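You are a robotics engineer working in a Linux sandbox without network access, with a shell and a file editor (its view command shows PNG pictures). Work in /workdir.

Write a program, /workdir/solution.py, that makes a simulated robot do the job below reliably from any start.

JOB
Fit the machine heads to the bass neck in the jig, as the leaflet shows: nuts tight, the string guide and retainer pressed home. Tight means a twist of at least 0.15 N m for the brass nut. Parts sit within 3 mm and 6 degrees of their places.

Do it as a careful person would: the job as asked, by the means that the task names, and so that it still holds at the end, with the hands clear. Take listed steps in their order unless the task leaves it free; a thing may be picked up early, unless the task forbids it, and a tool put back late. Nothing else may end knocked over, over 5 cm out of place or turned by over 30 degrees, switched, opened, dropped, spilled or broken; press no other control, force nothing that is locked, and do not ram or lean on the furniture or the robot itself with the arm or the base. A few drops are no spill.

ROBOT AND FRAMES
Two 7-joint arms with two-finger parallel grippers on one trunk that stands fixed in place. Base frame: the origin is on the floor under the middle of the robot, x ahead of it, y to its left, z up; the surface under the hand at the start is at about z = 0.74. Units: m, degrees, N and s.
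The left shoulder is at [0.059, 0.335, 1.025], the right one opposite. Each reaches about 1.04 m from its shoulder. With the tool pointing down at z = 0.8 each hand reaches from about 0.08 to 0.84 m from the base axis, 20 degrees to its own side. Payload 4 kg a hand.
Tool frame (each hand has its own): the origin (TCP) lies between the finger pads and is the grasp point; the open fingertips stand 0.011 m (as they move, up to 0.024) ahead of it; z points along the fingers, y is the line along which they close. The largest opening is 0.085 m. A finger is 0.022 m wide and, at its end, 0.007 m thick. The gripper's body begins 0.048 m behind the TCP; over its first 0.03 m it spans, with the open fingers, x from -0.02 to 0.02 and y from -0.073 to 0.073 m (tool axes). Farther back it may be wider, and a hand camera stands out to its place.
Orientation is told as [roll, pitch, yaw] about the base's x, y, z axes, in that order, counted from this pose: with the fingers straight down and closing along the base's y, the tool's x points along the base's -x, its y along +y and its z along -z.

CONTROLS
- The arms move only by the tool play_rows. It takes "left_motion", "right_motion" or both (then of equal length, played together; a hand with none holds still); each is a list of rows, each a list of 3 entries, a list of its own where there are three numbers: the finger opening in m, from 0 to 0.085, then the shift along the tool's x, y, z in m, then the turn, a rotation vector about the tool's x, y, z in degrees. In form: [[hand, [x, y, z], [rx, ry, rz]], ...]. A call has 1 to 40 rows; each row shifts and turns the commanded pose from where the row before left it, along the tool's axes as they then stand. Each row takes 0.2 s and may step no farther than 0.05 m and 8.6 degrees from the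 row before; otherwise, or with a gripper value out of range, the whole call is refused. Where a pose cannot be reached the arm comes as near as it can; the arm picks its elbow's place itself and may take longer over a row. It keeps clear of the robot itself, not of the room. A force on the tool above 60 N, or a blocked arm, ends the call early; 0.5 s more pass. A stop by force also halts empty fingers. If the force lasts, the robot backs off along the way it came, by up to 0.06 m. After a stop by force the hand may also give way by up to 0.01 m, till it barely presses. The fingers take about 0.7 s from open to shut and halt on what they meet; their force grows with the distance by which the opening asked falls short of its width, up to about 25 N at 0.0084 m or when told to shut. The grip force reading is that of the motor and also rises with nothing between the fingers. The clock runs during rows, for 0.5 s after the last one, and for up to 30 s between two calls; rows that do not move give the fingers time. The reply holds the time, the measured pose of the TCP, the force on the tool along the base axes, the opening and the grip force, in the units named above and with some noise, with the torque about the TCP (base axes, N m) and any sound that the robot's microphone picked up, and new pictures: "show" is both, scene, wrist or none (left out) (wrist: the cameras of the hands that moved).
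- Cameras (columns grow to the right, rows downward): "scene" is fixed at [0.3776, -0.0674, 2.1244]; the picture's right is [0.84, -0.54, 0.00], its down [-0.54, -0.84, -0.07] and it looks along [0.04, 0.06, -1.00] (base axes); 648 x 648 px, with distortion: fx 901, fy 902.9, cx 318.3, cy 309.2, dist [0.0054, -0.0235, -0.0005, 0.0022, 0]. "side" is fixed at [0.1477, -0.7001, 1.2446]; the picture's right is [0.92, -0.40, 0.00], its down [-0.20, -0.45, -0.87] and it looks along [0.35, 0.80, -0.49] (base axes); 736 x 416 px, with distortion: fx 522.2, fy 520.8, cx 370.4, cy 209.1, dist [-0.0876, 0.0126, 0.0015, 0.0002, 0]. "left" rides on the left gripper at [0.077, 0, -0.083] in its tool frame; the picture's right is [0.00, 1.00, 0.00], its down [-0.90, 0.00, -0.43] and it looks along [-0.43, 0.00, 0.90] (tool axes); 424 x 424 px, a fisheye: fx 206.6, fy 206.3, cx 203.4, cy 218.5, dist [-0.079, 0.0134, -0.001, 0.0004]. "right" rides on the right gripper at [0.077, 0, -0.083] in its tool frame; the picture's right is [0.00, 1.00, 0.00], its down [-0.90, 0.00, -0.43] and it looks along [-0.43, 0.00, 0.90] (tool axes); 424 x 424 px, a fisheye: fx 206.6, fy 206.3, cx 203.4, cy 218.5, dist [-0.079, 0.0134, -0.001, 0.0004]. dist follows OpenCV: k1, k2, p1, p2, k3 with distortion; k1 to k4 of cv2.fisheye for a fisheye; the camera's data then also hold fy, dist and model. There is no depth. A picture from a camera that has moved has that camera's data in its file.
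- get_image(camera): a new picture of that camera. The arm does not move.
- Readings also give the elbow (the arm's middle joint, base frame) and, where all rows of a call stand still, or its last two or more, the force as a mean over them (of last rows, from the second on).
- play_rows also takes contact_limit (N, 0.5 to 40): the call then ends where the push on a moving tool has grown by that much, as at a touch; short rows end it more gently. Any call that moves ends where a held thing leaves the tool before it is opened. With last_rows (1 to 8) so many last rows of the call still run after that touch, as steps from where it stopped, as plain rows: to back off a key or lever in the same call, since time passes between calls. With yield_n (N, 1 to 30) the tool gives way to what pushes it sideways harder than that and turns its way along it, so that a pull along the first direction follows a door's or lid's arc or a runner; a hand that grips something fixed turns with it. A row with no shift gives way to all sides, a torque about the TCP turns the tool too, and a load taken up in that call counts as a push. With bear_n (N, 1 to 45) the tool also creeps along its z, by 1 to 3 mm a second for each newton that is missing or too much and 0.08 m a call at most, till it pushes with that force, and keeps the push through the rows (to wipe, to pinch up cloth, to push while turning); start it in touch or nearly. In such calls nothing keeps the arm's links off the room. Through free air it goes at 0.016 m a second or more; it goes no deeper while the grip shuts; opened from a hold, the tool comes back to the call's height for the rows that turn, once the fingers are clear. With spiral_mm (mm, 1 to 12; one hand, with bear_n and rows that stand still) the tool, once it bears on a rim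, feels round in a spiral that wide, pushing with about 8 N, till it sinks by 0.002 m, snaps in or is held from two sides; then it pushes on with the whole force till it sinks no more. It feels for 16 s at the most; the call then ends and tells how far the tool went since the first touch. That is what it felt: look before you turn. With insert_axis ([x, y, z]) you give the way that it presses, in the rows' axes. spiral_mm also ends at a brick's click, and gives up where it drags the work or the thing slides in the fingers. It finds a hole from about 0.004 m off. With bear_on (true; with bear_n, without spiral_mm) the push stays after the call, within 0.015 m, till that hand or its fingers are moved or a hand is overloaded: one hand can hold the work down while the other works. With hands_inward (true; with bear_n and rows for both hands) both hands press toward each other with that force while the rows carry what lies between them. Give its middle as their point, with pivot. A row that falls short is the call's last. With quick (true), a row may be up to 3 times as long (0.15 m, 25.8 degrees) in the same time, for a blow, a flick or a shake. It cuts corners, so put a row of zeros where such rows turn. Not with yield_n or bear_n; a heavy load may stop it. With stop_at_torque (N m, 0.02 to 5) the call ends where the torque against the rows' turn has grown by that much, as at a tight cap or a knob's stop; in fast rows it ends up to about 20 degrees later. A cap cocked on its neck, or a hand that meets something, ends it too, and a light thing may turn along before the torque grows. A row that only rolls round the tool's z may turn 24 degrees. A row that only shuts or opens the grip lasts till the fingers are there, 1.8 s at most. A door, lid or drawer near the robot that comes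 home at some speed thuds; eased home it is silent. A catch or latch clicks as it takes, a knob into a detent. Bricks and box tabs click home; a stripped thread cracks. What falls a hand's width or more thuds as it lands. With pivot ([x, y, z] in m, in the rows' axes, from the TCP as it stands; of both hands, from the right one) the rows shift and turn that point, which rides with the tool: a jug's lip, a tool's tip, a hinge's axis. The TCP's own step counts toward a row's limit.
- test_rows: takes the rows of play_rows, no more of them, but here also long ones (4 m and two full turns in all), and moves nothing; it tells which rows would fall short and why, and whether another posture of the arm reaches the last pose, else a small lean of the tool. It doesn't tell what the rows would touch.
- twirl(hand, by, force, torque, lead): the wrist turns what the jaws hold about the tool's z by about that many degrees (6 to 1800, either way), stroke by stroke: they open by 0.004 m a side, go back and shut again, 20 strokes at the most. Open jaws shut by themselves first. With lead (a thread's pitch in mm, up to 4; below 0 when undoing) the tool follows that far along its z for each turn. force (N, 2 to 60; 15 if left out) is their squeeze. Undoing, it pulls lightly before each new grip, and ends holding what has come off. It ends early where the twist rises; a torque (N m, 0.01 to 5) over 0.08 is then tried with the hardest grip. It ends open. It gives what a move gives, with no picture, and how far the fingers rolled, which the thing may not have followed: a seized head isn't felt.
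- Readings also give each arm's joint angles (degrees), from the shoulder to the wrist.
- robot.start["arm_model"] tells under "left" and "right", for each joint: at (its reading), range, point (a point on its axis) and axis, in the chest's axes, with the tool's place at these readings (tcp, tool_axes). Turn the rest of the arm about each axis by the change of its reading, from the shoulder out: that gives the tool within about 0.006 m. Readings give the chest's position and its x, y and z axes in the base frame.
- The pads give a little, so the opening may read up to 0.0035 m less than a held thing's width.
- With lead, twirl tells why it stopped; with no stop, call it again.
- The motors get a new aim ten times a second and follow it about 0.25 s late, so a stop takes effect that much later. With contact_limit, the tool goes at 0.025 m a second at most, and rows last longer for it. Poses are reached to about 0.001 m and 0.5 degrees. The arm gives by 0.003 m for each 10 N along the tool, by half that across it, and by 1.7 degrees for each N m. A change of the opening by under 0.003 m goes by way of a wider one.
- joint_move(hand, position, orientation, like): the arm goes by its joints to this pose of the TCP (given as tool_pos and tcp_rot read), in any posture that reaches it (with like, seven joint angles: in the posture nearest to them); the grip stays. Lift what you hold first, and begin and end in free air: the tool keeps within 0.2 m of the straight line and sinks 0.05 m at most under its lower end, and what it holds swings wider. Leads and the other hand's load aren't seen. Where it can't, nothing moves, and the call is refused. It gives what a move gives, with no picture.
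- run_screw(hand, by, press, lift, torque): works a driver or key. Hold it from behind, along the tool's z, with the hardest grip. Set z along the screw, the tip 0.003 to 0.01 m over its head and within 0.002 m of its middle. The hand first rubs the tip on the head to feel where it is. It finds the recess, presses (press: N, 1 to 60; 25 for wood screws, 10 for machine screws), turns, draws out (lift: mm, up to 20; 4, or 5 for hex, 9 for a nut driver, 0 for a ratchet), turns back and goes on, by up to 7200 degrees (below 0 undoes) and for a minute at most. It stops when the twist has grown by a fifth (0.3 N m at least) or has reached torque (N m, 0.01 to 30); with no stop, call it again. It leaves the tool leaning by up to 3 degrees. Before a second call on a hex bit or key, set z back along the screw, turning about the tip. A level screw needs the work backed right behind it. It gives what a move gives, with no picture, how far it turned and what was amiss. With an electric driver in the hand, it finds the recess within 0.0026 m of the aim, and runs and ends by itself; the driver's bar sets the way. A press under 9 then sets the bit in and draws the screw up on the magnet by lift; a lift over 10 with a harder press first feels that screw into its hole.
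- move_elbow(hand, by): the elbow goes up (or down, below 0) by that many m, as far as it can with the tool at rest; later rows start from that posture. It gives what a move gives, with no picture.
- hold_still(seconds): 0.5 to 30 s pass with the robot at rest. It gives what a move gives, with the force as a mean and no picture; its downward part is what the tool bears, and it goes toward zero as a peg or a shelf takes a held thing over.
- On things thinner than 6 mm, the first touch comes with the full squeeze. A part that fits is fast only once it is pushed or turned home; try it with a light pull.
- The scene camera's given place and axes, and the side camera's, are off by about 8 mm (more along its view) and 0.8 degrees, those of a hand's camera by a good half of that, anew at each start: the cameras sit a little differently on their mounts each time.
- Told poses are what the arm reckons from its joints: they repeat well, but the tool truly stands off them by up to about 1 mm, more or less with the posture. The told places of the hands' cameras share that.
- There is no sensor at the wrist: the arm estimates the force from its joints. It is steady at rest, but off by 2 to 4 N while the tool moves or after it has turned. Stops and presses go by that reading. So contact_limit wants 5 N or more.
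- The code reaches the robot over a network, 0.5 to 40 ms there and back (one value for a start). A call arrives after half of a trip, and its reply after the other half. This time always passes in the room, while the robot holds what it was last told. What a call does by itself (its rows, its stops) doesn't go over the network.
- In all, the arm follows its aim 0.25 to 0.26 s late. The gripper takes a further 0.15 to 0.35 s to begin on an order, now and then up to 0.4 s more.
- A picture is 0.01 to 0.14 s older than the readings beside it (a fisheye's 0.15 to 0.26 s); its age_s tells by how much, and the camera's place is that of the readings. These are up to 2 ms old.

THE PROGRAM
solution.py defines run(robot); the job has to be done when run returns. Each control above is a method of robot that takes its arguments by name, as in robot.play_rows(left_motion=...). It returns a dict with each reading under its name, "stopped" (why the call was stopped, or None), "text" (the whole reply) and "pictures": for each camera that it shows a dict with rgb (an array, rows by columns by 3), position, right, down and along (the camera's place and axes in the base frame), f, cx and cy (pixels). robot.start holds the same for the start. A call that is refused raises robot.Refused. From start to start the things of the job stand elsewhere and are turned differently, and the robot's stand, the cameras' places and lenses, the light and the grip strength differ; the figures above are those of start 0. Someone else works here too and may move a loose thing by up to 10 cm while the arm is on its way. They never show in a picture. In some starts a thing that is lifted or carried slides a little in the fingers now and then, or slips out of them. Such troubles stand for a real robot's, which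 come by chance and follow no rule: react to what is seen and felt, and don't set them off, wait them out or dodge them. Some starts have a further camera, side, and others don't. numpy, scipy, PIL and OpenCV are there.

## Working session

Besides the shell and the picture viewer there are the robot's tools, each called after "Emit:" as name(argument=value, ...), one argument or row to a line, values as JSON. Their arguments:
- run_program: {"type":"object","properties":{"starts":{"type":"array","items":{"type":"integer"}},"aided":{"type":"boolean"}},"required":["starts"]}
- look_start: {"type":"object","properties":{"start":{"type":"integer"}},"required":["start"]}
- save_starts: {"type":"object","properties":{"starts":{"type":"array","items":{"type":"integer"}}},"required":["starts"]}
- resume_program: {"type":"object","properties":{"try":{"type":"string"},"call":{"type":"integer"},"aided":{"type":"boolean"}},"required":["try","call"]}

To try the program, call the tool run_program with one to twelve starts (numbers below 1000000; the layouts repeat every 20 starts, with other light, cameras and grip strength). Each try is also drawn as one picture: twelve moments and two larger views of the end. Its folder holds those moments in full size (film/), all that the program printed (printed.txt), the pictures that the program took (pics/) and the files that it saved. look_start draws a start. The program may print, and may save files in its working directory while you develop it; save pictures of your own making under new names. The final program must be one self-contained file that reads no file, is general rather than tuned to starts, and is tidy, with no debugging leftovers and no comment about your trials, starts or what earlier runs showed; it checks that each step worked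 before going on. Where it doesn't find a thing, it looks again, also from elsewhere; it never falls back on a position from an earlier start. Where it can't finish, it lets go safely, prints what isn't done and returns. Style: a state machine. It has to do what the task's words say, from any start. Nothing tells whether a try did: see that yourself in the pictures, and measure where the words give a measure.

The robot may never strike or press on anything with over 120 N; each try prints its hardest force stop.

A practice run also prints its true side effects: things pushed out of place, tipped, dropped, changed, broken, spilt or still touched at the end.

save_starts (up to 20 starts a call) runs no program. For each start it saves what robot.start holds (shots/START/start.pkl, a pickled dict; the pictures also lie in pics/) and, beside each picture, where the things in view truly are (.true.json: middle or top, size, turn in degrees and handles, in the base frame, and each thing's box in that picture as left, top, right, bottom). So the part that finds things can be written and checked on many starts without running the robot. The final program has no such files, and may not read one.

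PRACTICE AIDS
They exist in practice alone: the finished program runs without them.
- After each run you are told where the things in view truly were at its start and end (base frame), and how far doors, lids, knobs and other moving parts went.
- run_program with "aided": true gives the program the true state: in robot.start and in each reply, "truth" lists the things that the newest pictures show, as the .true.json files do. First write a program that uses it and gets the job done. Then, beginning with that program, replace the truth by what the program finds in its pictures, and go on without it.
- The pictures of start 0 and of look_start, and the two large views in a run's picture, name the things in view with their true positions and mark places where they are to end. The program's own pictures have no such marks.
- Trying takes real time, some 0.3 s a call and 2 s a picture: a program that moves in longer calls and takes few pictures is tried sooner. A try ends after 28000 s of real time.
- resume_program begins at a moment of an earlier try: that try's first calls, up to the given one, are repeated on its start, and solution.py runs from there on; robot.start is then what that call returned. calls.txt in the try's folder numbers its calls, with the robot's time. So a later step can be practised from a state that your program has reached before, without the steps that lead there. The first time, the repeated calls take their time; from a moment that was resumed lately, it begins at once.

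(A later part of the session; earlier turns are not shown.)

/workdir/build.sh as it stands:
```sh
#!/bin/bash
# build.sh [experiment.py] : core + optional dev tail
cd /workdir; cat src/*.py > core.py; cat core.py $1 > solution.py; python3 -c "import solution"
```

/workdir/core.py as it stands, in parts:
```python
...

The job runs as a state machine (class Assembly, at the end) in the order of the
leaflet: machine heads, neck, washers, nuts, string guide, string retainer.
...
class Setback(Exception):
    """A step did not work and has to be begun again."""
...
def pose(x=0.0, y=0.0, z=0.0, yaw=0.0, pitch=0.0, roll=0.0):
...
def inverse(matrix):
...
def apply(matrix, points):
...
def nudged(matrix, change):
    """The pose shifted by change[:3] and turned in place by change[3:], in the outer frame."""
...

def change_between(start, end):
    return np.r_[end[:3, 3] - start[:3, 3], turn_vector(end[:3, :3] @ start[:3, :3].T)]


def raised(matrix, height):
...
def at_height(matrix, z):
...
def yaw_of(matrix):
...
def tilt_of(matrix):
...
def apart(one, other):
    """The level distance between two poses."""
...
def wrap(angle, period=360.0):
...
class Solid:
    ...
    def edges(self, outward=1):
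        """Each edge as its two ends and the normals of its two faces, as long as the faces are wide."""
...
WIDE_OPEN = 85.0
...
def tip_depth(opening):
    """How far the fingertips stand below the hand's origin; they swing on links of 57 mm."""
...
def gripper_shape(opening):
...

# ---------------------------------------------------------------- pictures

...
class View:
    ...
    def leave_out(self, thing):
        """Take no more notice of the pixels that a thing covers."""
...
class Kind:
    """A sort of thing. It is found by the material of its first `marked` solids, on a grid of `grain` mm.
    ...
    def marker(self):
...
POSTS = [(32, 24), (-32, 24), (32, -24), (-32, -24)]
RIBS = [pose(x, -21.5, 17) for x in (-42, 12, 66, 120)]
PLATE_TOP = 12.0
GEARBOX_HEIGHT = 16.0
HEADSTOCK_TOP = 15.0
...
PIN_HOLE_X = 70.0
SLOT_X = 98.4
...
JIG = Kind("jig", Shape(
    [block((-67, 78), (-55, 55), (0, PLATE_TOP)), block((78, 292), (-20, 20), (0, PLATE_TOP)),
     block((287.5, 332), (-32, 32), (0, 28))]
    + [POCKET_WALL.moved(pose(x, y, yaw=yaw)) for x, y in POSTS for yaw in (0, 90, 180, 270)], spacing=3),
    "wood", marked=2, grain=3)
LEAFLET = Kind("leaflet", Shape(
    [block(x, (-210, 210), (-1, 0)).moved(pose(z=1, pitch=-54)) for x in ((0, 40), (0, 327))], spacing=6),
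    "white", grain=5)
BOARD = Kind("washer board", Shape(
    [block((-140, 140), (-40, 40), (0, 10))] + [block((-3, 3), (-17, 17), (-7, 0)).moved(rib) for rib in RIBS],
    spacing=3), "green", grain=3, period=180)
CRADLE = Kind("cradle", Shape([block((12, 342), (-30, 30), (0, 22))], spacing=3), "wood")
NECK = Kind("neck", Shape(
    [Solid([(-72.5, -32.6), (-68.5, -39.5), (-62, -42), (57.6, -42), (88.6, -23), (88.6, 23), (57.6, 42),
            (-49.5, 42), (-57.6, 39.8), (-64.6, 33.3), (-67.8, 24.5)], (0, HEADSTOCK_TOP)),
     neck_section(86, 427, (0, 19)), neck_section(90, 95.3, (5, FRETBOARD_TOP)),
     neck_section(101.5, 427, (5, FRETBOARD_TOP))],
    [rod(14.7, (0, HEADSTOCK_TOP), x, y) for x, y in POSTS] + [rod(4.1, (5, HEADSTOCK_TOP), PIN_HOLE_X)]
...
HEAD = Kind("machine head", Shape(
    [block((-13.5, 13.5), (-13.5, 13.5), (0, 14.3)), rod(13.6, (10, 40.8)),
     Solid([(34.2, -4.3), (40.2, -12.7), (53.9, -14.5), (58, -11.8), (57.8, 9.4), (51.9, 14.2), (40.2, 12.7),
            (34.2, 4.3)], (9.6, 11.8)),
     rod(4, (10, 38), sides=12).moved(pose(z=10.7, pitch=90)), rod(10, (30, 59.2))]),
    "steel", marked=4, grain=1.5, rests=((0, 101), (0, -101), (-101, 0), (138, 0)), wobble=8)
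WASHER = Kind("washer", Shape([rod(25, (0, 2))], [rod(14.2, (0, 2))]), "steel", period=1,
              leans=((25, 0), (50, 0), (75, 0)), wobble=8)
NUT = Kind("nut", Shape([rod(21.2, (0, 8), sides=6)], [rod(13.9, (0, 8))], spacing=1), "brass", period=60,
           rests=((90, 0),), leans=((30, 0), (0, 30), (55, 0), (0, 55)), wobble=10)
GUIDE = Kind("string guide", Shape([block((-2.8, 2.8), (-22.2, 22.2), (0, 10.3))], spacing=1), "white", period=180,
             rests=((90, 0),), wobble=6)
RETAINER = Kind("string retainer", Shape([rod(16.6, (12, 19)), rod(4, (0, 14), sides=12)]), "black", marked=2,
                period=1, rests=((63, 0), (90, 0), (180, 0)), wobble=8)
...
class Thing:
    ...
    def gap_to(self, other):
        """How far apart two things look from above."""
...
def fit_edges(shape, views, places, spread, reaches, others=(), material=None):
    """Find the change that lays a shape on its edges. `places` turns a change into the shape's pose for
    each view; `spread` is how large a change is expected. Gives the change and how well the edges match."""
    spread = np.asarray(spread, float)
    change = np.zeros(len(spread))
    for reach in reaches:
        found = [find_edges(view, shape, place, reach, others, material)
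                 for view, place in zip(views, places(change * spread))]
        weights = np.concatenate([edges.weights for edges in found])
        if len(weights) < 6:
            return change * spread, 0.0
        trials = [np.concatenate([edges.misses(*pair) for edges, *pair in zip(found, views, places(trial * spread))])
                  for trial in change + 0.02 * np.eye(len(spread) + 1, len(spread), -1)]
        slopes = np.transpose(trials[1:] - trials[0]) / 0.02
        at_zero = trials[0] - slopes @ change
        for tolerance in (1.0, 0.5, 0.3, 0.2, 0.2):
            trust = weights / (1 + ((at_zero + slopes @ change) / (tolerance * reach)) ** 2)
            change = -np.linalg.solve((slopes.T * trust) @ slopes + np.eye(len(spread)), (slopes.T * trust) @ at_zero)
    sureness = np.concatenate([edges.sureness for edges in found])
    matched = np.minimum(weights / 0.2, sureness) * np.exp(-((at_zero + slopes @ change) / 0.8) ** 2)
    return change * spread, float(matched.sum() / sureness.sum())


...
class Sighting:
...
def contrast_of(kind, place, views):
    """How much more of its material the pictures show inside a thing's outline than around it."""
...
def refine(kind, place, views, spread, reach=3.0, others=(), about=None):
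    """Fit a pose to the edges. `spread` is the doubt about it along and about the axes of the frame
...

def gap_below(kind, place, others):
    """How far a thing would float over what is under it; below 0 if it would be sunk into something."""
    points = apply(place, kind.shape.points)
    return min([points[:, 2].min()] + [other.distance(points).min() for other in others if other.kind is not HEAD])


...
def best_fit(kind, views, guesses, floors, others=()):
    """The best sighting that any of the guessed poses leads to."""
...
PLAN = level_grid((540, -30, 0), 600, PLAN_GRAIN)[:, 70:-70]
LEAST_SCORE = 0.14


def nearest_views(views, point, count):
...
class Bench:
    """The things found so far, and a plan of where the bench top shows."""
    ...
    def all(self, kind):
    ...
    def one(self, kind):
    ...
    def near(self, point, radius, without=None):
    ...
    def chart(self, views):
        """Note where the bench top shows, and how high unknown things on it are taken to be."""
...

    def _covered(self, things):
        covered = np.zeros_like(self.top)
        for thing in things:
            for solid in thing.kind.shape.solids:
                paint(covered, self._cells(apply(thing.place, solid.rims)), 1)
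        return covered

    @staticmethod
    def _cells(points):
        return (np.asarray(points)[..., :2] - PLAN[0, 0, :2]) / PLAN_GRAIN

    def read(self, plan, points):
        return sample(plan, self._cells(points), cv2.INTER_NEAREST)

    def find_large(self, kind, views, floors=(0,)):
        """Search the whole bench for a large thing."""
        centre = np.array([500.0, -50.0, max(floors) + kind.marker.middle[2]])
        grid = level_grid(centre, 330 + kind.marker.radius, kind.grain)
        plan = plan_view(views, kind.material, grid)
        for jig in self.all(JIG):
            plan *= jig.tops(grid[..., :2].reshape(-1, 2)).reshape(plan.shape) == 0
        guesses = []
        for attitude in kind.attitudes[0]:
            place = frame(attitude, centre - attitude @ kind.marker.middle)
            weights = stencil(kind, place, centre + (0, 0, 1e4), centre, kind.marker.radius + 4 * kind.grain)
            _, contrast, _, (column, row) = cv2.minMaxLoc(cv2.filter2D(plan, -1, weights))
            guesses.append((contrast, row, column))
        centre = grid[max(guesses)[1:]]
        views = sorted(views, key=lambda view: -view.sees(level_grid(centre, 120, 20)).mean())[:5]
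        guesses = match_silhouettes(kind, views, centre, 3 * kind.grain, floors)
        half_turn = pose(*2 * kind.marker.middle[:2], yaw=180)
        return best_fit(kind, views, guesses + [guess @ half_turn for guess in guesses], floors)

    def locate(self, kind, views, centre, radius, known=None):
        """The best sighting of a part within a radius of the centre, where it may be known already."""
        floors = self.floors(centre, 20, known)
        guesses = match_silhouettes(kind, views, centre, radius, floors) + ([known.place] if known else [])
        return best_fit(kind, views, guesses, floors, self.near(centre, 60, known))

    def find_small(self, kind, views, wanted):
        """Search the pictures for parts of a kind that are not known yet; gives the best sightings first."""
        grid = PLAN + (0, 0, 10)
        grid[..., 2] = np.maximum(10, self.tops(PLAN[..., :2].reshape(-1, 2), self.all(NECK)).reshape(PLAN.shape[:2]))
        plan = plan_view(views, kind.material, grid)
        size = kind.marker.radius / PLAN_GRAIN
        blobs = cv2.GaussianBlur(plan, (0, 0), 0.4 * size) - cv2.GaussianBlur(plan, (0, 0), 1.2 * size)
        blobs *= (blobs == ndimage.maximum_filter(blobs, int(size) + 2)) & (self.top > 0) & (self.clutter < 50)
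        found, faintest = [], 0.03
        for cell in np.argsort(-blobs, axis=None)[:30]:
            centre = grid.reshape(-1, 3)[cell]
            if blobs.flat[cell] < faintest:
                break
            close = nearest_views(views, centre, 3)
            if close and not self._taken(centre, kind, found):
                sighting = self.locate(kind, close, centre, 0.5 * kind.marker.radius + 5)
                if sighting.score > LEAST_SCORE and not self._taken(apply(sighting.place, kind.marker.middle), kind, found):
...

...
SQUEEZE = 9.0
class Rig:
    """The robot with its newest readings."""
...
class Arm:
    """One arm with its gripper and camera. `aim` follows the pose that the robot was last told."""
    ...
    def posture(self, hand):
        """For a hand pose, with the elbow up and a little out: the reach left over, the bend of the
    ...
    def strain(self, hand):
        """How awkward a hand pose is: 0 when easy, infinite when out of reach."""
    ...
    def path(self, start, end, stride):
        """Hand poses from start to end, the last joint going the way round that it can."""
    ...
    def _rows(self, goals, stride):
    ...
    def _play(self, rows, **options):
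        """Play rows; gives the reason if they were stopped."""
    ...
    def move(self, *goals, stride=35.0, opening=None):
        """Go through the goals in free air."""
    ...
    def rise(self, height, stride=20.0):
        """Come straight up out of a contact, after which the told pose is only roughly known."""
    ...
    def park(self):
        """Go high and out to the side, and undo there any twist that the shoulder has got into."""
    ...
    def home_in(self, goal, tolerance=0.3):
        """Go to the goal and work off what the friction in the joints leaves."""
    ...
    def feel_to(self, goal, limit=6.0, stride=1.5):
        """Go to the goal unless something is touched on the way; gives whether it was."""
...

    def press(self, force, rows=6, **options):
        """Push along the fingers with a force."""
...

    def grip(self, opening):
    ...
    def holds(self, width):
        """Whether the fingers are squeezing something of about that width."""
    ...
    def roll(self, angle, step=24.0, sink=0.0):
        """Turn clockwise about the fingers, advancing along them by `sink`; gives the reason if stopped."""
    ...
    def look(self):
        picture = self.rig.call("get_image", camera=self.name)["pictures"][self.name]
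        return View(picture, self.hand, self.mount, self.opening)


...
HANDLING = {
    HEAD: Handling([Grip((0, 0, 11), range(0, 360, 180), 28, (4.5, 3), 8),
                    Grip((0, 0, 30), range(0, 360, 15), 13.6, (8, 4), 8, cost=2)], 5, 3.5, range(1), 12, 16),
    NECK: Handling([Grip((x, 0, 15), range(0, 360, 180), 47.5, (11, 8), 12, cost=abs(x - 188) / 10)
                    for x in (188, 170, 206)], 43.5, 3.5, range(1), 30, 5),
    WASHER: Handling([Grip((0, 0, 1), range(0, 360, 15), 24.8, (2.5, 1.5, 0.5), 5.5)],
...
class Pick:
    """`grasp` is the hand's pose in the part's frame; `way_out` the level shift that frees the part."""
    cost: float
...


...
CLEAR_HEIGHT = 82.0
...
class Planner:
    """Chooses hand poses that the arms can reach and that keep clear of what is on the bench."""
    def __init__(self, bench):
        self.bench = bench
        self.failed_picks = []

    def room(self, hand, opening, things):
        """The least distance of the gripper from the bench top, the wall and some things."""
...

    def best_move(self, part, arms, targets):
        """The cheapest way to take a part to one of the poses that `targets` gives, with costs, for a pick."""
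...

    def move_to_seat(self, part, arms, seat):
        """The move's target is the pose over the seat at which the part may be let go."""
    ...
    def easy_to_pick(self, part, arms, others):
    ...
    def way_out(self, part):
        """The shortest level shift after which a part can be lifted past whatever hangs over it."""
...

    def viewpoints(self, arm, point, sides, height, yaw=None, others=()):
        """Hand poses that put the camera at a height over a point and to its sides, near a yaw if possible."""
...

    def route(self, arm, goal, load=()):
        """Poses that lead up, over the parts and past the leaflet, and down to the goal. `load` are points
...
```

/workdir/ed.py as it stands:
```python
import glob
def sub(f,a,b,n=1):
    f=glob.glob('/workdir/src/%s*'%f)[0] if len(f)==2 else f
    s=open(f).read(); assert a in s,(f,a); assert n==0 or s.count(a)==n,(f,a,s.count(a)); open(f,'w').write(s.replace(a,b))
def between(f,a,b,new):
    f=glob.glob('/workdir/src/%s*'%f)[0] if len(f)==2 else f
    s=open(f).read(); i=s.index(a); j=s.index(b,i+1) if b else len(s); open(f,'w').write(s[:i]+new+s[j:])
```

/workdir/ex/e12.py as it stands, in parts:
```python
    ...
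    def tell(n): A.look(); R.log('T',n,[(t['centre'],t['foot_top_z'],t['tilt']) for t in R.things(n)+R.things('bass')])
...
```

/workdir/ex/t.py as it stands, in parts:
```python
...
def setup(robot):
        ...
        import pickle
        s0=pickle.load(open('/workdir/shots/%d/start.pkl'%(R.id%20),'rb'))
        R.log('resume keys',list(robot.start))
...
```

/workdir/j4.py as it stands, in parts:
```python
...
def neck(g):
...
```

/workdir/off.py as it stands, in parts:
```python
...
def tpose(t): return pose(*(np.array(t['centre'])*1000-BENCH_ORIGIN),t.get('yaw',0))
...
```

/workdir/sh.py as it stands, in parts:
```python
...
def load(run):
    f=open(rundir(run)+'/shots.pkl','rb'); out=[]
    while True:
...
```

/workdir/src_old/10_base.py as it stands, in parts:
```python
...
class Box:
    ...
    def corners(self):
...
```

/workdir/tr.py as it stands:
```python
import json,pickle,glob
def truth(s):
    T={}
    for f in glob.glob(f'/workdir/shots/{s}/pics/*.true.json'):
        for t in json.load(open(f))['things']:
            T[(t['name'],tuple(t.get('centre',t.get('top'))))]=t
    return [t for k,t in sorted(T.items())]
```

```bash
cd /workdir && python3 -c "
from off import *
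from tr import truth
J=pickle.load(open('v/jigs.pkl','rb'))
for n in('machine','nut','washer','guide','retainer','bass'):
    P=np.array([np.r_[tpose(t)[:2,3],tpose(t)[:2,3]-J[k]] for k in range(20) for t in truth(k) if n in t['name']]); print(n,len(P),P.min(0).round(),P.max(0).round())
"
cat > src/70_job.py <<'E'
# ---------------------------------------------------------------- the job

@dataclass(eq=False)
class Seat:
    """Where a part belongs, in the frame of the jig or of the neck."""
    kind: Kind
    base: Kind
    offset: np.ndarray
    part: Thing = None
    fastened: bool = False
    done: bool = False
    tries: int = 0


def seats_in_order():
    return ([Seat(HEAD, JIG, pose(x, y, PLATE_TOP, 90 * np.sign(y))) for x, y in POSTS]
            + [Seat(NECK, JIG, pose(z=PLATE_TOP + GEARBOX_HEIGHT))]
            + [Seat(WASHER, NECK, pose(x, y, HEADSTOCK_TOP)) for x, y in POSTS]
            + [Seat(NUT, NECK, pose(x, y, HEADSTOCK_TOP + 1.5)) for x, y in POSTS]
            + [Seat(GUIDE, NECK, pose(SLOT_X, 0, 19)), Seat(RETAINER, NECK, pose(PIN_HOLE_X, 0, 7))])


class State(Enum):
    CHOOSE = auto()
    ORIENT = auto()
    CALIBRATE = auto()
    SURVEY = auto()
    SEARCH = auto()
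    LOCATE = auto()
    PLAN = auto()
    PICK = auto()
    SET_ASIDE = auto()
    FIT = auto()
    CHECK = auto()
    TIGHTEN = auto()
    PRESS = auto()
    RECOVER = auto()
    FINISH = auto()
    END = auto()


FASTENING = {NUT: State.TIGHTEN, GUIDE: State.PRESS, RETAINER: State.PRESS}
SURE_SCORE = {JIG: 0.15, LEAFLET: 0.12, BOARD: 0.15, NECK: 0.2, HEAD: 0.2, WASHER: 0.3, NUT: 0.22, GUIDE: 0.28,
              RETAINER: 0.22}
MOST_TRIES = 18
NUT_WIDTH = 21.0
NUT_OPENING = 33.0
TIGHT_TWIST = 0.15
STROKE = 240.0
PRESS_FORCE = 32.0
PROBES = [(0, 0)] + [apply(pose(yaw=yaw), (reach, 0, 0))[:2]
                     for reach, yaws in ((1.1, (0, 180, 90, 270)), (2.2, range(0, 360, 45))) for yaw in yaws]


class Assembly:
    """The state machine. Each state is the method of its name and gives the next state."""

    def __init__(self, robot):
        self.rig = Rig(robot)
        self.arms = [Arm(self.rig, "right"), Arm(self.rig, "left")]
        self.bench = Bench()
        self.planner = Planner(self.bench)
        self.seats = seats_in_order()
        self.seat = self.seats[0]
        self.surveys = []
        self.part = None
        self.obstacle = None
        self.clearing = False
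        self.move = None
        self.grasp = None
        self.setbacks_in_a_row = 0

    def run(self):
        state = State.CHOOSE
        while state is not State.END:
            try:
                state = getattr(self, state.name.lower())()
                self.setbacks_in_a_row = 0
            except (Setback, self.rig.robot.Refused) as setback:
                print(f"{state.name.lower()}: {setback}")
                self.setbacks_in_a_row += 1
                state = State.RECOVER if self.setbacks_in_a_row < 5 else State.FINISH

    # What is known

    def place_of(self, seat):
        return self.bench.one(seat.base).place @ seat.offset

    def loose_parts(self):
        seated = [seat.part for seat in self.seats]
        return [thing for thing in self.bench.things if thing.kind in HANDLING and thing not in seated]

    def missing(self, kind):
        return sum(seat.kind is kind for seat in self.seats) - len(self.bench.all(kind))

    def reserved(self):
        return [Thing(seat.kind, self.place_of(seat)) for seat in self.seats if seat.base is JIG and not seat.part]

    def forget(self, thing):
        self.bench.things = [other for other in self.bench.things if other is not thing]

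    def in_the_way(self, thing):
        """Whether a loose part lies where the present one is to go, or could not be got at afterwards."""
        fitted = Thing(self.seat.kind, self.place_of(self.seat))
        gap = thing.gap_to(fitted)
        if fitted.kind is not NECK:
            top = apply(thing.place, thing.kind.shape.points)[:, 2].max()
            return gap < 4 and top > max(PLATE_TOP + 7.5, fitted.place[2, 3])
        others = [other for other in self.bench.near(thing.middle, 170, thing) if other.kind is not NECK]
        return gap < 3 or gap < 30 and not self.planner.easy_to_pick(thing, self.arms, others + [fitted])

    # Moving and looking

    @property
    def arm(self):
        return self.arms[0]

    def use(self, arm):
        """Make an arm the working one and get the other out of its way."""
        self.arms.sort(key=lambda other: other is not arm)
        self.arms[1].park()
        return arm

    def travel(self, arm, goal, opening=None):
        """Take an empty hand to a goal; its fingers move only once they are clear of everything."""
        first, *rest = self.planner.route(arm, goal)
        if opening is not None and rest and arm.aim[2, 3] < CLEAR_HEIGHT:
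            arm.move(first)
            arm.move(*rest, opening=opening)
        else:
            arm.move(first, *rest, opening=opening)

    def carry(self, goal):
        load = apply(inverse(self.grasp), self.part.kind.shape.points)
        self.arm.move(*self.planner.route(self.arm, goal, [load]), stride=25 if self.part.kind.small else 15)
        self.confirm_hold()

    def confirm_hold(self):
        if not self.arm.holds(self.move.pick.width):
            raise Setback(f"the {self.part.kind.name} is not in the fingers")

    def let_go(self):
        self.part.place, self.grasp = self.arm.hand @ inverse(self.grasp), None
        self.arm.grip(self.move.pick.opening)
        self.withdraw()

    def withdraw(self):
        self.arm.rise(max(10, CLEAR_HEIGHT + 25 - self.arm.hand[2, 3]))

    def set_down(self, place):
        self.carry(raised(place @ self.grasp, 10))
        self.arm.feel_to(raised(place @ self.grasp, -3))
        self.let_go()

    def look_from(self, arm, hands):
        views = []
        for hand in hands:
            self.travel(arm, hand, WIDE_OPEN)
            views.append(arm.look())
        return views

    def look_at(self, point, sides=(-70, 70), height=190, yaw=None, arms=None):
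        """Pictures of a place, by the working arm unless the place is well on the other's side."""
        for arm in arms or sorted(self.arms, key=lambda arm: arm.side * point[1] < -170):
            hands = self.planner.viewpoints(arm, point, sides, height, yaw)
            if hands:
                return self.without_leaflet(self.look_from(self.use(arm), hands))
        return []

    def without_leaflet(self, views):
        for view, leaflet in product(views, self.bench.all(LEAFLET)):
            view.leave_out(leaflet)
        return views

    def refit(self, thing, views, spread, reach=3.0, about=None):
        """Correct a thing's pose if the pictures show it there; gives whether they do."""
        others = self.bench.near(thing.middle, 60 + thing.kind.marker.radius, thing)
        sighting = refine(thing.kind, thing.place, views, spread, reach, others, about)
        seen = sighting.match > 0.25 and (sighting.contrast > 0.3 or not thing.kind.small)
        if seen:
            thing.place = sighting.place
        return seen

    def add_large(self, kind, views, floors=(0,)):
        sighting = self.bench.find_large(kind, views, floors)
        if sighting.score > SURE_SCORE[kind]:
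            self.bench.things.append(Thing(kind, sighting.place))

    # The states

    def choose(self):
        """Decide what comes next."""
        self.seat = next((seat for seat in self.seats if not seat.done), None)
        if self.seat is None or self.seat.tries >= MOST_TRIES:
            return State.FINISH
        self.seat.tries += 1
        kind = self.seat.kind
        if not self.bench.one(JIG):
            return State.ORIENT
        if not all(arm.calibrated for arm in self.arms):
            return State.CALIBRATE
        if self.seat.part:
            self.part = self.seat.part
            return State.CHECK if self.seat.fastened else FASTENING[kind]
        loose = sorted(self.loose_parts(), key=lambda part: apart(part.place, self.place_of(self.seat)))
        self.part = next((part for part in loose if part.kind is kind), None)
        if self.part is None or kind is NECK and NECK not in self.surveys:
            return State.SURVEY if self.surveys.count(kind) < 5 else State.FINISH
        obstacles = [part for part in loose if part is not self.part and (part is self.obstacle or self.in_the_way(part))]
        self.part = self.obstacle if self.obstacle in obstacles else (obstacles + [self.part])[0]
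        self.clearing, self.obstacle = bool(obstacles), None
        return State.LOCATE

    def orient(self):
        """Find the jig, and the leaflet behind it, from high above."""
        attempt = self.seat.tries - 1
        arm = self.use(self.arms[attempt > 0])
        x = 480 + 50 * wrap(attempt // 2, 3)
        views = self.look_from(arm, [pose(x, arm.side * y, 310, arm.side * 10, -8) for y in (300, 100, -90)])
        self.bench.things.clear()
        self.add_large(JIG, views)
        self.add_large(LEAFLET, views)
        return State.CHOOSE

    def calibrate(self):
        """Learn how a camera sits on its hand from pictures taken all round the jig."""
        arm, jig = min(self.arms, key=lambda arm: arm.calibrated), self.bench.one(JIG)
        views = [view for yaw, height in ((0, 245), (70, 190), (140, 245), (210, 190))
                 for view in self.look_at(jig.place[:3, 3], (0,), height, arm.side * yaw, [arm])]
        place, mount, match = fit_mount(views, jig.place, arm.mount)
        if len(views) < 3 or match < 0.3:
            self.forget(jig)
            raise Setback("the jig does not look right from nearby")
        jig.place, arm.mount, arm.calibrated = place, mount, True
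        return State.CHOOSE

    def survey(self):
        """Go over the whole bench, from other places each time, and bring the list of parts up to date."""
        shift, yaw = 50 * wrap(len(self.surveys), 3), 20 + 45 * (len(self.surveys) % 4)
        self.surveys.append(self.seat.kind)
        views, origin = [], self.bench.one(JIG).place[:3, 3] + (shift / 2, shift, 0)
        for column, y in enumerate((280, 100, -80, -260, -440)[::self.arm.side]):
            for x in (-130, 0, 130)[::(-1) ** column]:
                arm = max(self.arms, key=lambda arm: arm.side * (origin[1] + y))
                hands = self.planner.viewpoints(arm, origin + (x, y, 0), (0,), 230, arm.side * yaw)
                views += self.look_from(self.use(arm), hands)
        for leaflet in self.bench.all(LEAFLET):
            self.refit(leaflet, views, (8, 8, 0, 0, 0, 2), 8)
        self.take_stock(self.without_leaflet(views))
        return State.CHOOSE

    def take_stock(self, views):
        bench = self.bench
        if not bench.one(BOARD):
            self.add_large(BOARD, views)
            for board in bench.all(BOARD):
                board.place = max(board.place, board.place @ pose(yaw=180),
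                                  key=lambda place: sum(contrast_of(WASHER, place @ rib, views) for rib in RIBS))
        for part in self.loose_parts():
            sighting = bench.locate(part.kind, nearest_views(views, part.middle, 3), part.middle, 8, part)
            part.place = sighting.place
            if sighting.score < LEAST_SCORE or part.kind is NECK:
                self.forget(part)
        if self.missing(NECK):
            self.add_large(NECK, views, NECK_FLOORS)
        if bench.one(NECK) and not bench.one(CRADLE):
            bench.things.append(Thing(CRADLE, pose(*bench.one(NECK).place[:2, 3], 0, yaw_of(bench.one(NECK).place))))
        bench.chart(views)
        for kind in HANDLING:
            if kind.small and self.missing(kind) > 0:
                bench.things += [Thing(kind, found.place) for found in bench.find_small(kind, views, self.missing(kind))]
        bench.chart(views)

    def search(self):
        """Look for the part all round the place where it was last."""
        kind, last = self.part.kind, self.part.middle
        self.forget(self.part)
        views = self.look_at(last, (-85, 85), 210)
        views += self.look_at(last, (-85, 85), 210, yaw_of(self.arm.aim) + 90 * self.arm.side)
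        if kind is NECK:
            self.add_large(NECK, views, NECK_FLOORS)
            return State.CHOOSE
        found = [Thing(kind, sighting.place) for sighting in self.bench.find_small(kind, views, 1)
                 if sighting.score > SURE_SCORE[kind]]
        self.bench.things += found
        return State.CHOOSE if found else State.SURVEY

    def locate(self):
        """Measure from two sides how the part lies now."""
        part = self.part
        sighting = self.bench.locate(part.kind, self.look_at(part.middle), part.middle, 14, part)
        if sighting.score < SURE_SCORE[part.kind]:
            print(f"locate: the {part.kind.name} is not where it was seen")
            return State.SEARCH
        part.place = sighting.place
        return State.PLAN

    def plan(self):
        """Work out the way to the seat; failing that, or for a part in the way, to a free spot."""
        part, planner, seat = self.part, self.planner, self.place_of(self.seat)
        arms = [arm for arm in self.arms if part.kind.small or arm.side * part.place[1, 0] >= 0]
        self.move = None if self.clearing else planner.move_to_seat(part, arms, seat)
        if self.move is None:
            self.clearing = True
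            self.move = (planner.move_aside if part.kind.small else planner.shift_neck)(part, arms, self.reserved())
        if self.move is None:
            self.obstacle = min((other for other in self.loose_parts() if other is not part and other.gap_to(part) < 40),
                                key=part.gap_to, default=None)
            raise Setback(f"there is no room to take hold of the {part.kind.name}")
        return State.PICK

    def pick(self):
        """Take hold of the part, after a last look at it between the open fingers."""
        part, pick = self.part, self.move.pick
        arm = self.use(pick.arm)
        self.travel(arm, raised(part.place @ pick.grasp, 62 if part.kind is HEAD else 36), pick.opening)
        if not self.refit(part, self.without_leaflet([arm.look()]), (0.7, 0.7, 0, 0, 0, 30 / part.kind.shape.radius)):
            raise Setback(f"the {part.kind.name} is no longer between the fingers")
        goal = part.place @ pick.grasp
        self.planner.tried_picks.append(goal)
        touch_down = self.planner.room(goal, pick.width, self.bench.near(part.middle, 30, part)) < 1
        if arm.feel_to(raised(goal, 12), stride=5):
            raise Setback(f"the hand met something over the {part.kind.name}")
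        arm.home_in(raised(goal, 12))
        if arm.feel_to(raised(goal, -2.5 * touch_down), stride=2):
            if arm.hand[2, 3] > goal[2, 3] + 3:
                raise Setback(f"the fingers met something beside the {part.kind.name}")
            arm.ease_off(0.7)
        self.grasp = inverse(part.place) @ at_height(goal, arm.hand[2, 3])
        arm.grip(pick.width - SQUEEZE)
        self.confirm_hold()
        lifted = raised(arm.aim, 3)
        freed = pose(*self.planner.way_out(part)) @ lifted
        arm.move(lifted, freed, raised(freed, 15), stride=6)
        self.confirm_hold()
        return State.SET_ASIDE if self.clearing else State.FIT

    def set_aside(self):
        self.set_down(self.move.target)
        return State.SEARCH

    def fit(self):
        """Bring the part over its seat, see how both stand, and feel it in."""
        arm, part, seat, handling = self.arm, self.part, self.seat, HANDLING[self.part.kind]
        turned = pose(yaw=yaw_of(self.move.target) - yaw_of(self.place_of(seat)))
        self.carry(raised(self.place_of(seat) @ turned @ self.grasp, handling.entry + 9))
        self.sight_over_seat()
        goal, height = self.place_of(seat) @ turned @ self.grasp, handling.entry + 4
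        for probe in PROBES:
            aim = pose(*probe) @ goal
            arm.home_in(raised(aim, height))
            arm.feel_to(raised(aim, -2.5), stride=2)
            self.confirm_hold()
            height = arm.hand[2, 3] - goal[2, 3]
            if height < handling.slack:
                self.let_go()
                return State.CHECK
            arm.ease_off(2)
            height += 2
        raise Setback(f"the {part.kind.name} does not go into its seat")

    def sight_over_seat(self):
        """See how the part lies in the hand and where its seat is. The neck takes the other hand's camera."""
        (arm, helper), part, origin = self.arms, self.part, self.part.place
        place = arm.hand @ inverse(self.grasp)
        if part.kind.small:
            views, spread, reach = [arm.look()], (0.6, 0.4, 2, 1, 5, 1), 5
        else:
            gripper = Thing(Kind("gripper", gripper_shape(WIDE_OPEN), "black"), arm.hand)
            hands = self.planner.viewpoints(helper, apply(place, (-50, 0, 0)), (-55, 55), 240, others=[gripper])
            views, spread, reach = self.look_from(helper, hands), (2, 1, 3, 1.5, 3, 1), 12
            helper.park()
        part.place = place
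        grip_point = apply(arm.hand, (0, 0, 5 - tip_depth(arm.opening)))
        self.refit(part, self.without_leaflet(views), spread, reach, pose(*grip_point, yaw_of(arm.hand)))
        self.refit(self.bench.one(self.seat.base), views, (0.5, 0.5, 0, 0, 0, 0.1))
        self.grasp, part.place = inverse(part.place) @ arm.hand, origin

    def check(self):
        """Look whether the part sits in its seat."""
        seat, part, kind = self.seat, self.part, self.seat.kind
        views = self.look_at(apply(self.place_of(seat), kind.marker.middle))
        sighting = self.sight_in_seat(views)
        error = change_between(self.place_of(seat), sighting.place)
        unfastened = kind in FASTENING and not seat.fastened
        seat.part, seat.fastened = None, False
        if sighting.score < 0.7 * SURE_SCORE[kind]:
            print(f"check: the {kind.name} is not in its seat")
            return State.SEARCH
        part.place = sighting.place
        if np.hypot(*error[:2]) > 2.5 or error[2] > 2.2 + unfastened * HANDLING[kind].slack or tilt_of(part.place) > 6 + 8 * unfastened:
            raise Setback(f"the {kind.name} does not sit right")
        seat.part, seat.done = part, not unfastened
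        return State.CHOOSE

    def sight_in_seat(self, views):
        kind, place = self.seat.kind, self.place_of(self.seat)
        heights = np.arange(0, HANDLING[kind].slack + 5, 3.3)
        guesses = [place @ pose(z=height, yaw=yaw) for height in heights for yaw in ((0, 20, 40) if kind is NUT else (0,))]
        return best_fit(kind, views, guesses, [place[2, 3]], self.bench.near(place[:3, 3], 90, self.part))

    def tighten(self):
        """Run the nut down stroke by stroke, then turn with the hardest grip till the twist is enough."""
        axis = raised(self.place_of(self.seat), tip_depth(NUT_OPENING))
        arm, start = self.planner.work_pose(self.arms, axis, yaw_of(self.part.place) + 30, STROKE)
        self.travel(self.use(arm), raised(start, 20), NUT_OPENING)
        self.refit(self.bench.one(NECK), self.without_leaflet([arm.look()]), (0.5, 0.5, 0, 0, 0, 0.1))
        start[:2, 3] = self.place_of(self.seat)[:2, 3]
        arm.home_in(raised(start, 8))
        if not arm.feel_to(raised(start, -7), stride=1) or arm.hand[2, 3] > start[2, 3] + 2:
            raise Setback("the fingers do not find the headstock beside the nut")
        start = at_height(start, arm.hand[2, 3] + 2.8)
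        self.run_down(start)
        self.seat.fastened = any(self.final_turn(start) >= TIGHT_TWIST for _ in range(3))
        self.withdraw()
        if not self.seat.fastened:
            raise Setback("the nut is not tight yet")
        return State.CHECK

    def run_down(self, start):
        """Turn the nut until it stands and the fingers ride over its corners."""
        arm = self.arm
        for stroke in range(16):
            sink = 2.0 if stroke < 3 else 0.7
            arm.home_in(raised(start, sink), tolerance=0.7)
            arm.grip(NUT_WIDTH - SQUEEZE)
            if not arm.holds(NUT_WIDTH + 1):
                break
            widths = []
            for angle in (STROKE - 40, 20, 20):
                arm.roll(angle, sink=sink * angle / STROKE)
                widths.append(arm.opening)
            arm.grip(NUT_OPENING)
            arm.roll(-STROKE, sink=-sink)
            if np.ptp(widths) > 0.9:
                return
        self.seat.fastened = True
        raise Setback("the nut does not run down its thread")

    def final_turn(self, start):
        """Turn slowly till the nut forces the shut fingers apart, twice; gives the twist that it then bears."""
        arm = self.arm
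        arm.home_in(start)
        arm.grip(0)
        arm.roll(70, step=3)
        turned, least = 70, arm.opening
        while turned < STROKE - 5 and not (least < NUT_WIDTH + 1 and arm.opening > least + 0.8):
            arm.roll(5, step=2.5)
            turned, least = turned + 5, min(least, arm.opening)
        loaded = arm.twist()
        arm.grip(NUT_OPENING)
        twist = loaded - arm.twist()
        arm.roll(-turned)
        return twist

    def press(self):
        """Press the part home with the shut fingertips."""
        kind = self.seat.kind
        top = raised(self.place_of(self.seat), kind.shape.high[2] + tip_depth(0))
        arm, goal = self.planner.work_pose(self.arms, top, yaw_of(top) + 90)
        self.travel(self.use(arm), raised(goal, HANDLING[kind].slack + 12), 0)
        arm.home_in(raised(goal, HANDLING[kind].slack + 5))
        arm.feel_to(raised(goal, -3))
        arm.press(PRESS_FORCE, rows=10)
        self.withdraw()
        self.seat.fastened = True
        return State.CHECK

    def recover(self):
        """Get the hand empty and clear: a held part goes back where it came from, or else straight down."""
        arm = self.arm
        if self.grasp is None:
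            arm.grip(max(arm.asked_opening, arm.opening + 6))
            self.withdraw()
            return State.CHOOSE
        self.arms[1].park()
        if not arm.holds(arm.opening):
            self.let_go()
        elif self.setbacks_in_a_row == 1 and apart(arm.hand, self.part.place @ self.grasp) > 5:
            self.set_down(self.part.place)
        else:
            arm.feel_to(at_height(arm.aim, 15), stride=3)
            self.let_go()
        at_seat = not self.clearing and apart(self.part.place, self.place_of(self.seat)) < 25
        return State.CHECK if at_seat else State.SEARCH

    def finish(self):
        """Take the hands clear and say what is left to do."""
        for arm in self.arms:
            try:
                arm.park()
            except (Setback, self.rig.robot.Refused) as setback:
                print(f"finish: {setback}")
        left = [seat.kind.name for seat in self.seats if not seat.done]
        print(f"Not done: {', '.join(left)}." if left else "All parts are fitted.")
        return State.END


def run(robot):
    Assembly(robot).run()
E
cat > /tmp/e.py <<'E'
from ed import *
sub('60','failed_picks','tried_picks',0)
sub('60','sum(1.5 for failed in self.tried_picks if np.linalg.norm(change_between(failed, hand)) < 20)','sum(1.5 for tried in self.tried_picks\n                            if apart(tried, hand) < 20 and np.linalg.norm(change_between(tried, hand)) < 20)')
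sub('60',"frame; `way_out` the level shift that frees the part.","frame.")
sub('60','''    def viewpoints(''','''    @staticmethod
    def work_pose(arms, place, yaw, stroke=0.0):
        """The arm and the upright hand pose at a place, at the yaw give or take sixths of a turn, from which
        a clockwise stroke comes easiest."""
        options = []
        for arm, sixth in product(arms, range(6)):
            hands = [pose(*place[:3, 3], yaw + 60 * sixth - turned) for turned in np.linspace(0, stroke, 13)]
            winding = np.array([arm.posture(hand)[2] for hand in hands])
            cost = max(arm.strain(raised(hand, 20)) for hand in hands) + np.abs(winding - 165).max() / 100
            options.append((cost + 0.6 * arms.index(arm), arm, hands[0]))
        return min(options, key=lambda option: option[0])[1:]

    def viewpoints(''')
sub('50','''    def press(self''','''    def ease_off(self, height):
        """Come up a little out of a touch."""
        self._play(self._rows([raised(self.aim, height)], 2))
        self.aim = raised(self.aim, height)

    def press(self''')
sub('35','''def gap_below(''','''def fit_mount(views, jig_place, mount):
    """Fit the jig's place and the camera's mount on the hand together. Gives both and how well the edges match."""
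    def changed(change):
        return nudged(jig_place, np.r_[change[:2], 0, 0, 0, change[2]]), nudged(mount, change[3:])

    def places(further):
        place, new_mount = changed(total + further)
        return [view.camera @ inverse(view.hand @ new_mount) @ place for view in views]

    total = np.zeros(9)
    for shape, reaches in ((JIG.marker, (20, 14, 10, 6, 4, 3, 2)), (JIG.shape, (4, 3, 2, 1.5))):
        change, match = fit_edges(shape, views, places, (15, 15, 3, 4, 4, 7, 0.5, 0.5, 0.5), reaches)
        total += change
    return *changed(total), match


def gap_below(''')
sub('30','''        weights = np.concatenate([edges.weights for edges in found])''','''        weights = np.concatenate([edges.weights for edges in found] + [[]])''')
sub('40','''        floors = self.floors(centre, 20, known)''','''        if not views:
            return Sighting(pose(*centre))
        floors = self.floors(centre, 20, known)''')
sub('40','LEAST_SCORE = 0.14\n','LEAST_SCORE = 0.14\nNECK_FLOORS = (0, 22, 45)\n')
E
python3 - < /tmp/e.py
cat > dev.py <<'E'
"""Development harness: records every call and picture of a run, and replays them."""
import cv2, pickle, time, os, sys, traceback, numpy as np
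np.set_printoptions(precision=2,suppress=True,linewidth=220)
class Rec:
    def __init__(s,robot):
        s.r=robot; s.start=robot.start; s.Refused=robot.Refused; s.last=dict(robot.start); s.f=open('shots.pkl','wb'); s.l=open('log.txt','w',buffering=1); s.n=0; s.np=0
        s.g=open('replies.pkl','wb'); s.truth=robot.start.get('truth'); s.t0=time.time(); s.arms={}
        s.id=int(os.getcwd().split('start')[-1].split('_')[0])
    def log(s,*a): print(*a,file=s.l)
    def where(s):
        return '/'.join([f.name for f in traceback.extract_stack() if f.filename.endswith(('solution.py','core.py')) and f.name not in('run','call','_play','<lambda>','<module>','<listcomp>','<genexpr>','look_from','look_at','look','travel')][-3:])
    def __getattr__(s,name):
        fn=getattr(s.r,name)
        def call(**k):
            try: r=fn(**k)
            except s.Refused as e: s.log('REFUSED',name,e); raise
            s.n+=1; s.last.update(r)
            pickle.dump((name,{a:b for a,b in r.items() if a!='pictures'}),s.g); s.g.flush()
            if r.get('truth'): s.truth=r['truth']
            w=s.where()
            for c,p in r.get('pictures',{}).items():
                p=dict(p); p['cam']=c; p['tag']=w; p['truth']=r.get('truth'); p['call']=s.n
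                p['read']={a:b for a,b in s.last.items() if a.startswith(('left_','right_','clock'))}
                if c in s.arms: p['mount']=s.arms[c].mount.copy()
                p['rgb']=cv2.imencode('.png',p['rgb'],[cv2.IMWRITE_PNG_COMPRESSION,1])[1]; pickle.dump(p,s.f); s.f.flush(); s.log(f'  #{s.n} PIC {s.np} {c} {w}'); s.np+=1
            if name!='get_image':
                hs=[k['hand']] if 'hand' in k else [h for h in('left','right') if h+'_motion' in k] or [s.job.arm.name]
                ex=[l for l in r['text'].split('\n') if not l.startswith(('left_','right_','chest','clock')) and 'joints allow' not in l]
                ex=[l.replace("stopped: the force on the tool changed by as much as was asked; the commanded pose now lies on the row's line, as far along as the tool got",'TOUCH') for l in ex]
                o={a:(len(b) if a.endswith('_motion') else b) for a,b in k.items() if a!='hand'}
                for h in hs:
                    g=lambda n:np.array(s.last[f'{h}_{n}']); t=lambda a:str(a.tolist()).replace(' ','')
                    s.log(f"  #{s.n} {s.last['clock']:.0f}s {h[0]} {w} {name if name!='play_rows' else ''}{list(o.values())} p{t((g('tool_pos')*1000-[0,0,740]).round(1))} r{t(g('tcp_rot'))} w{g('grip_width')*1000:.1f}/{g('gripper_force'):.0f} F{t(g('contact_force').round().astype(int))} M{g('moment')[2]} q{t(g('joint angles').round().astype(int))} e{g('elbow')[2]*1000-740:.0f}",*ex)
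            return r
        return call
    def things(s,name): return [t for t in s.truth if name in t['name']]
class Replay:
    class Refused(Exception): pass
    def __init__(s,d,skip=0):
        s.g=open(d+'/replies.pkl','rb'); s.f=open(d+'/shots.pkl','rb'); s.start=pickle.load(open(d+'/start.pkl','rb'))
        for i in range(skip): r=s.next(None); r.pop('pictures'); s.start.update(r)
    def next(s,name):
        n,r=pickle.load(s.g); assert name in(None,n),(n,name); r['pictures']={}
        if n=='get_image': p=pickle.load(s.f); p['rgb']=cv2.imdecode(p['rgb'],1); r['pictures'][p['cam']]=p
        return r
    def __getattr__(s,name): return lambda **k:s.next(name)
def dump(job,R,state):
    T=job.bench.things; ix=lambda t:T.index(t) if t in T else None
    return dict(state=state,call=R.n,pic=R.np,things=[(t.kind.name,t.place) for t in T],plans=[cv2.imencode('.png',np.uint8(a))[1] for a in(job.bench.bare,job.bench.top,job.bench.clutter)],
      seats=[(ix(x.part),x.fastened,x.done,x.tries) for x in job.seats],seat=job.seats.index(job.seat) if job.seat else 0,part=ix(job.part),surveys=[k.name for k in job.surveys],clearing=job.clearing,
      arms=[(a.name,a.mount,a.calibrated,a.aim,a.asked_opening) for a in job.arms])
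def restore(job,S,G):
    K={k.name:k for k in G.values() if isinstance(k,G['Kind'])}; T=job.bench.things=[G['Thing'](K[n],p) for n,p in S['things']]; th=lambda i:None if i is None else T[i]
    b,job.bench.top,job.bench.clutter=[cv2.imdecode(a,0) for a in S['plans']]; job.bench.bare=b>0
    for x,(p,x.fastened,x.done,x.tries) in zip(job.seats,S['seats']): x.part=th(p)
    job.seat=job.seats[S['seat']]; job.part=th(S['part']); job.surveys=[K[n] for n in S['surveys']]; job.clearing=S['clearing']
    job.arms.sort(key=lambda a:a.name!=S['arms'][0][0])
    for a,(n,a.mount,a.calibrated,a.aim,a.asked_opening) in zip(job.arms,S['arms']): pass
def states(d):
    f=open(d+'/states.pkl','rb'); out=[]
    while True:
        try: out.append(pickle.load(f))
        except EOFError: return out
def watch(G,R):
    six=lambda P:'['+','.join('%.1f'%x for x in (*P[:3,3],G['yaw_of'](P),G['tilt_of'](P)))+']'
    def after(owner,name,tell):
        fn=owner[name] if isinstance(owner,dict) else getattr(owner,name)
        def w(*a,**k):
            r=fn(*a,**k); t=tell(r,*a,**k)
            if t: R.log(' >',name,t)
            return r
        owner.__setitem__(name,w) if isinstance(owner,dict) else setattr(owner,name,w)
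    def err(kind,P):
        T=[t for t in R.truth or() if t['name'].endswith(kind.name)]
        if not T: return ''
        c=G['apply'](P,(22,0,29.7) if kind is G['HEAD'] else (0,0,10) if kind is G['RETAINER'] else kind.shape.middle)+[0,0,740]
        t=min(T,key=lambda t:np.linalg.norm(c-np.array(t['centre'])*1000)); return ' err%s t%d'%((c-np.array(t['centre'])*1000).round(1).tolist(),t['tilt'])
    sg=lambda k,f:'%s %s %.2f=%.2f*%.2f%s'%(k.name,six(f.place),f.score,f.contrast,f.match,err(k,f.place))
    after(G,'refine',lambda r,k,p,*a:sys._getframe(2).f_code.co_name=='refit' and sg(k,r)+' d%s'%G['change_between'](p,r.place).round(1).tolist())
    after(G,'fit_mount',lambda r,v,p,m:'%s %s %.2f'%(six(r[0]),G['change_between'](m,r[1]),r[2]))
    after(G['Bench'],'locate',lambda r,b,k,*a:sys._getframe(2).f_code.co_name!='find_small' and sg(k,r))
    after(G['Bench'],'find_large',lambda r,b,k,*a:sg(k,r))
    after(G['Bench'],'find_small',lambda r,b,k,*a:k.name+' | '.join(sg(k,f)[len(k.name):] for f in r))
    after(G['Planner'],'best_move',lambda r,s,p,*a:'%s cost %.1f/%.1f w%.0f/%.0f %s -> %s'%(r.pick.arm.name,r.pick.cost,r.cost,r.pick.width,r.pick.opening,six(p.place@r.pick.grasp),six(r.target@r.pick.grasp)) if r else 'NONE')
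    after(G['Assembly'],'sight_in_seat',lambda r,j,*a:sg(j.seat.kind,r)+' off%s'%G['change_between'](j.place_of(j.seat),r.place).round(1).tolist())
    after(G['Assembly'],'final_turn',lambda r,*a:'TWIST %.3f'%r)
    sf=open('states.pkl','wb')
    for st in G['State']:
        n=st.name.lower()
        if n=='end': continue
        def w(job,fn=getattr(G['Assembly'],n),n=n):
            pickle.dump(dump(job,R,n),sf); sf.flush()
            if n!='choose': R.log('==',n,job.seat and '%s%d'%(job.seat.kind.name.split()[-1],job.seats.index(job.seat)),job.part and job.part.kind.name.split()[-1],'#%d pic%d %.0fs cpu%.0f'%(R.n,R.np,R.last['clock'],time.process_time()))
            try: return fn(job)
            except Exception as e: R.log('!!',n,repr(e)); raise
        setattr(G['Assembly'],n,w)
    G['print']=lambda *a:R.log('SAY',*a)
def go(robot,G,resume=None):
    R=Rec(robot)
    if resume: R.start={**pickle.load(open(resume[0]+'/start.pkl','rb')),**{k:v for k,v in robot.start.items() if k!='pictures'}}
    pickle.dump(dict(R.start),open('start.pkl','wb'))
    watch(G,R); job=R.job=G['Assembly'](R); R.arms={a.name:a for a in job.arms}
    if resume: restore(job,[S for S in states(resume[0]) if S['call']==resume[1] and S['state']=='choose'][0],G)
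    try: job.run()
    except Exception: R.log(traceback.format_exc()); print(traceback.format_exc()[-600:])
    print('done',sum(s.done for s in job.seats),'of 15; setbacks',sum(l.startswith('!!') for l in open('log.txt')))
E
cat > ex/d.py <<'E'


def run(robot):
    import sys; sys.path.insert(0,'/workdir'); import dev
    dev.go(robot,globals())
E
./build.sh ex/d.py
```

```text
machine 80 [ 277.  -29. -216. -103.] [764. 409. 244. 282.]
nut 80 [ 227. -472. -221. -466.] [736. 268. 240. 134.]
washer 80 [ 534. -341.  100. -355.] [ 706.    3.  142. -136.]
guide 20 [ 301.   19. -173. -101.] [782. 352. 270. 301.]
retainer 20 [ 378. -409.  -69. -439.] [588.  34. 125. -94.]
bass 20 [ 254. -262. -188. -288.] [ 421.  -58. -121. -169.]
```

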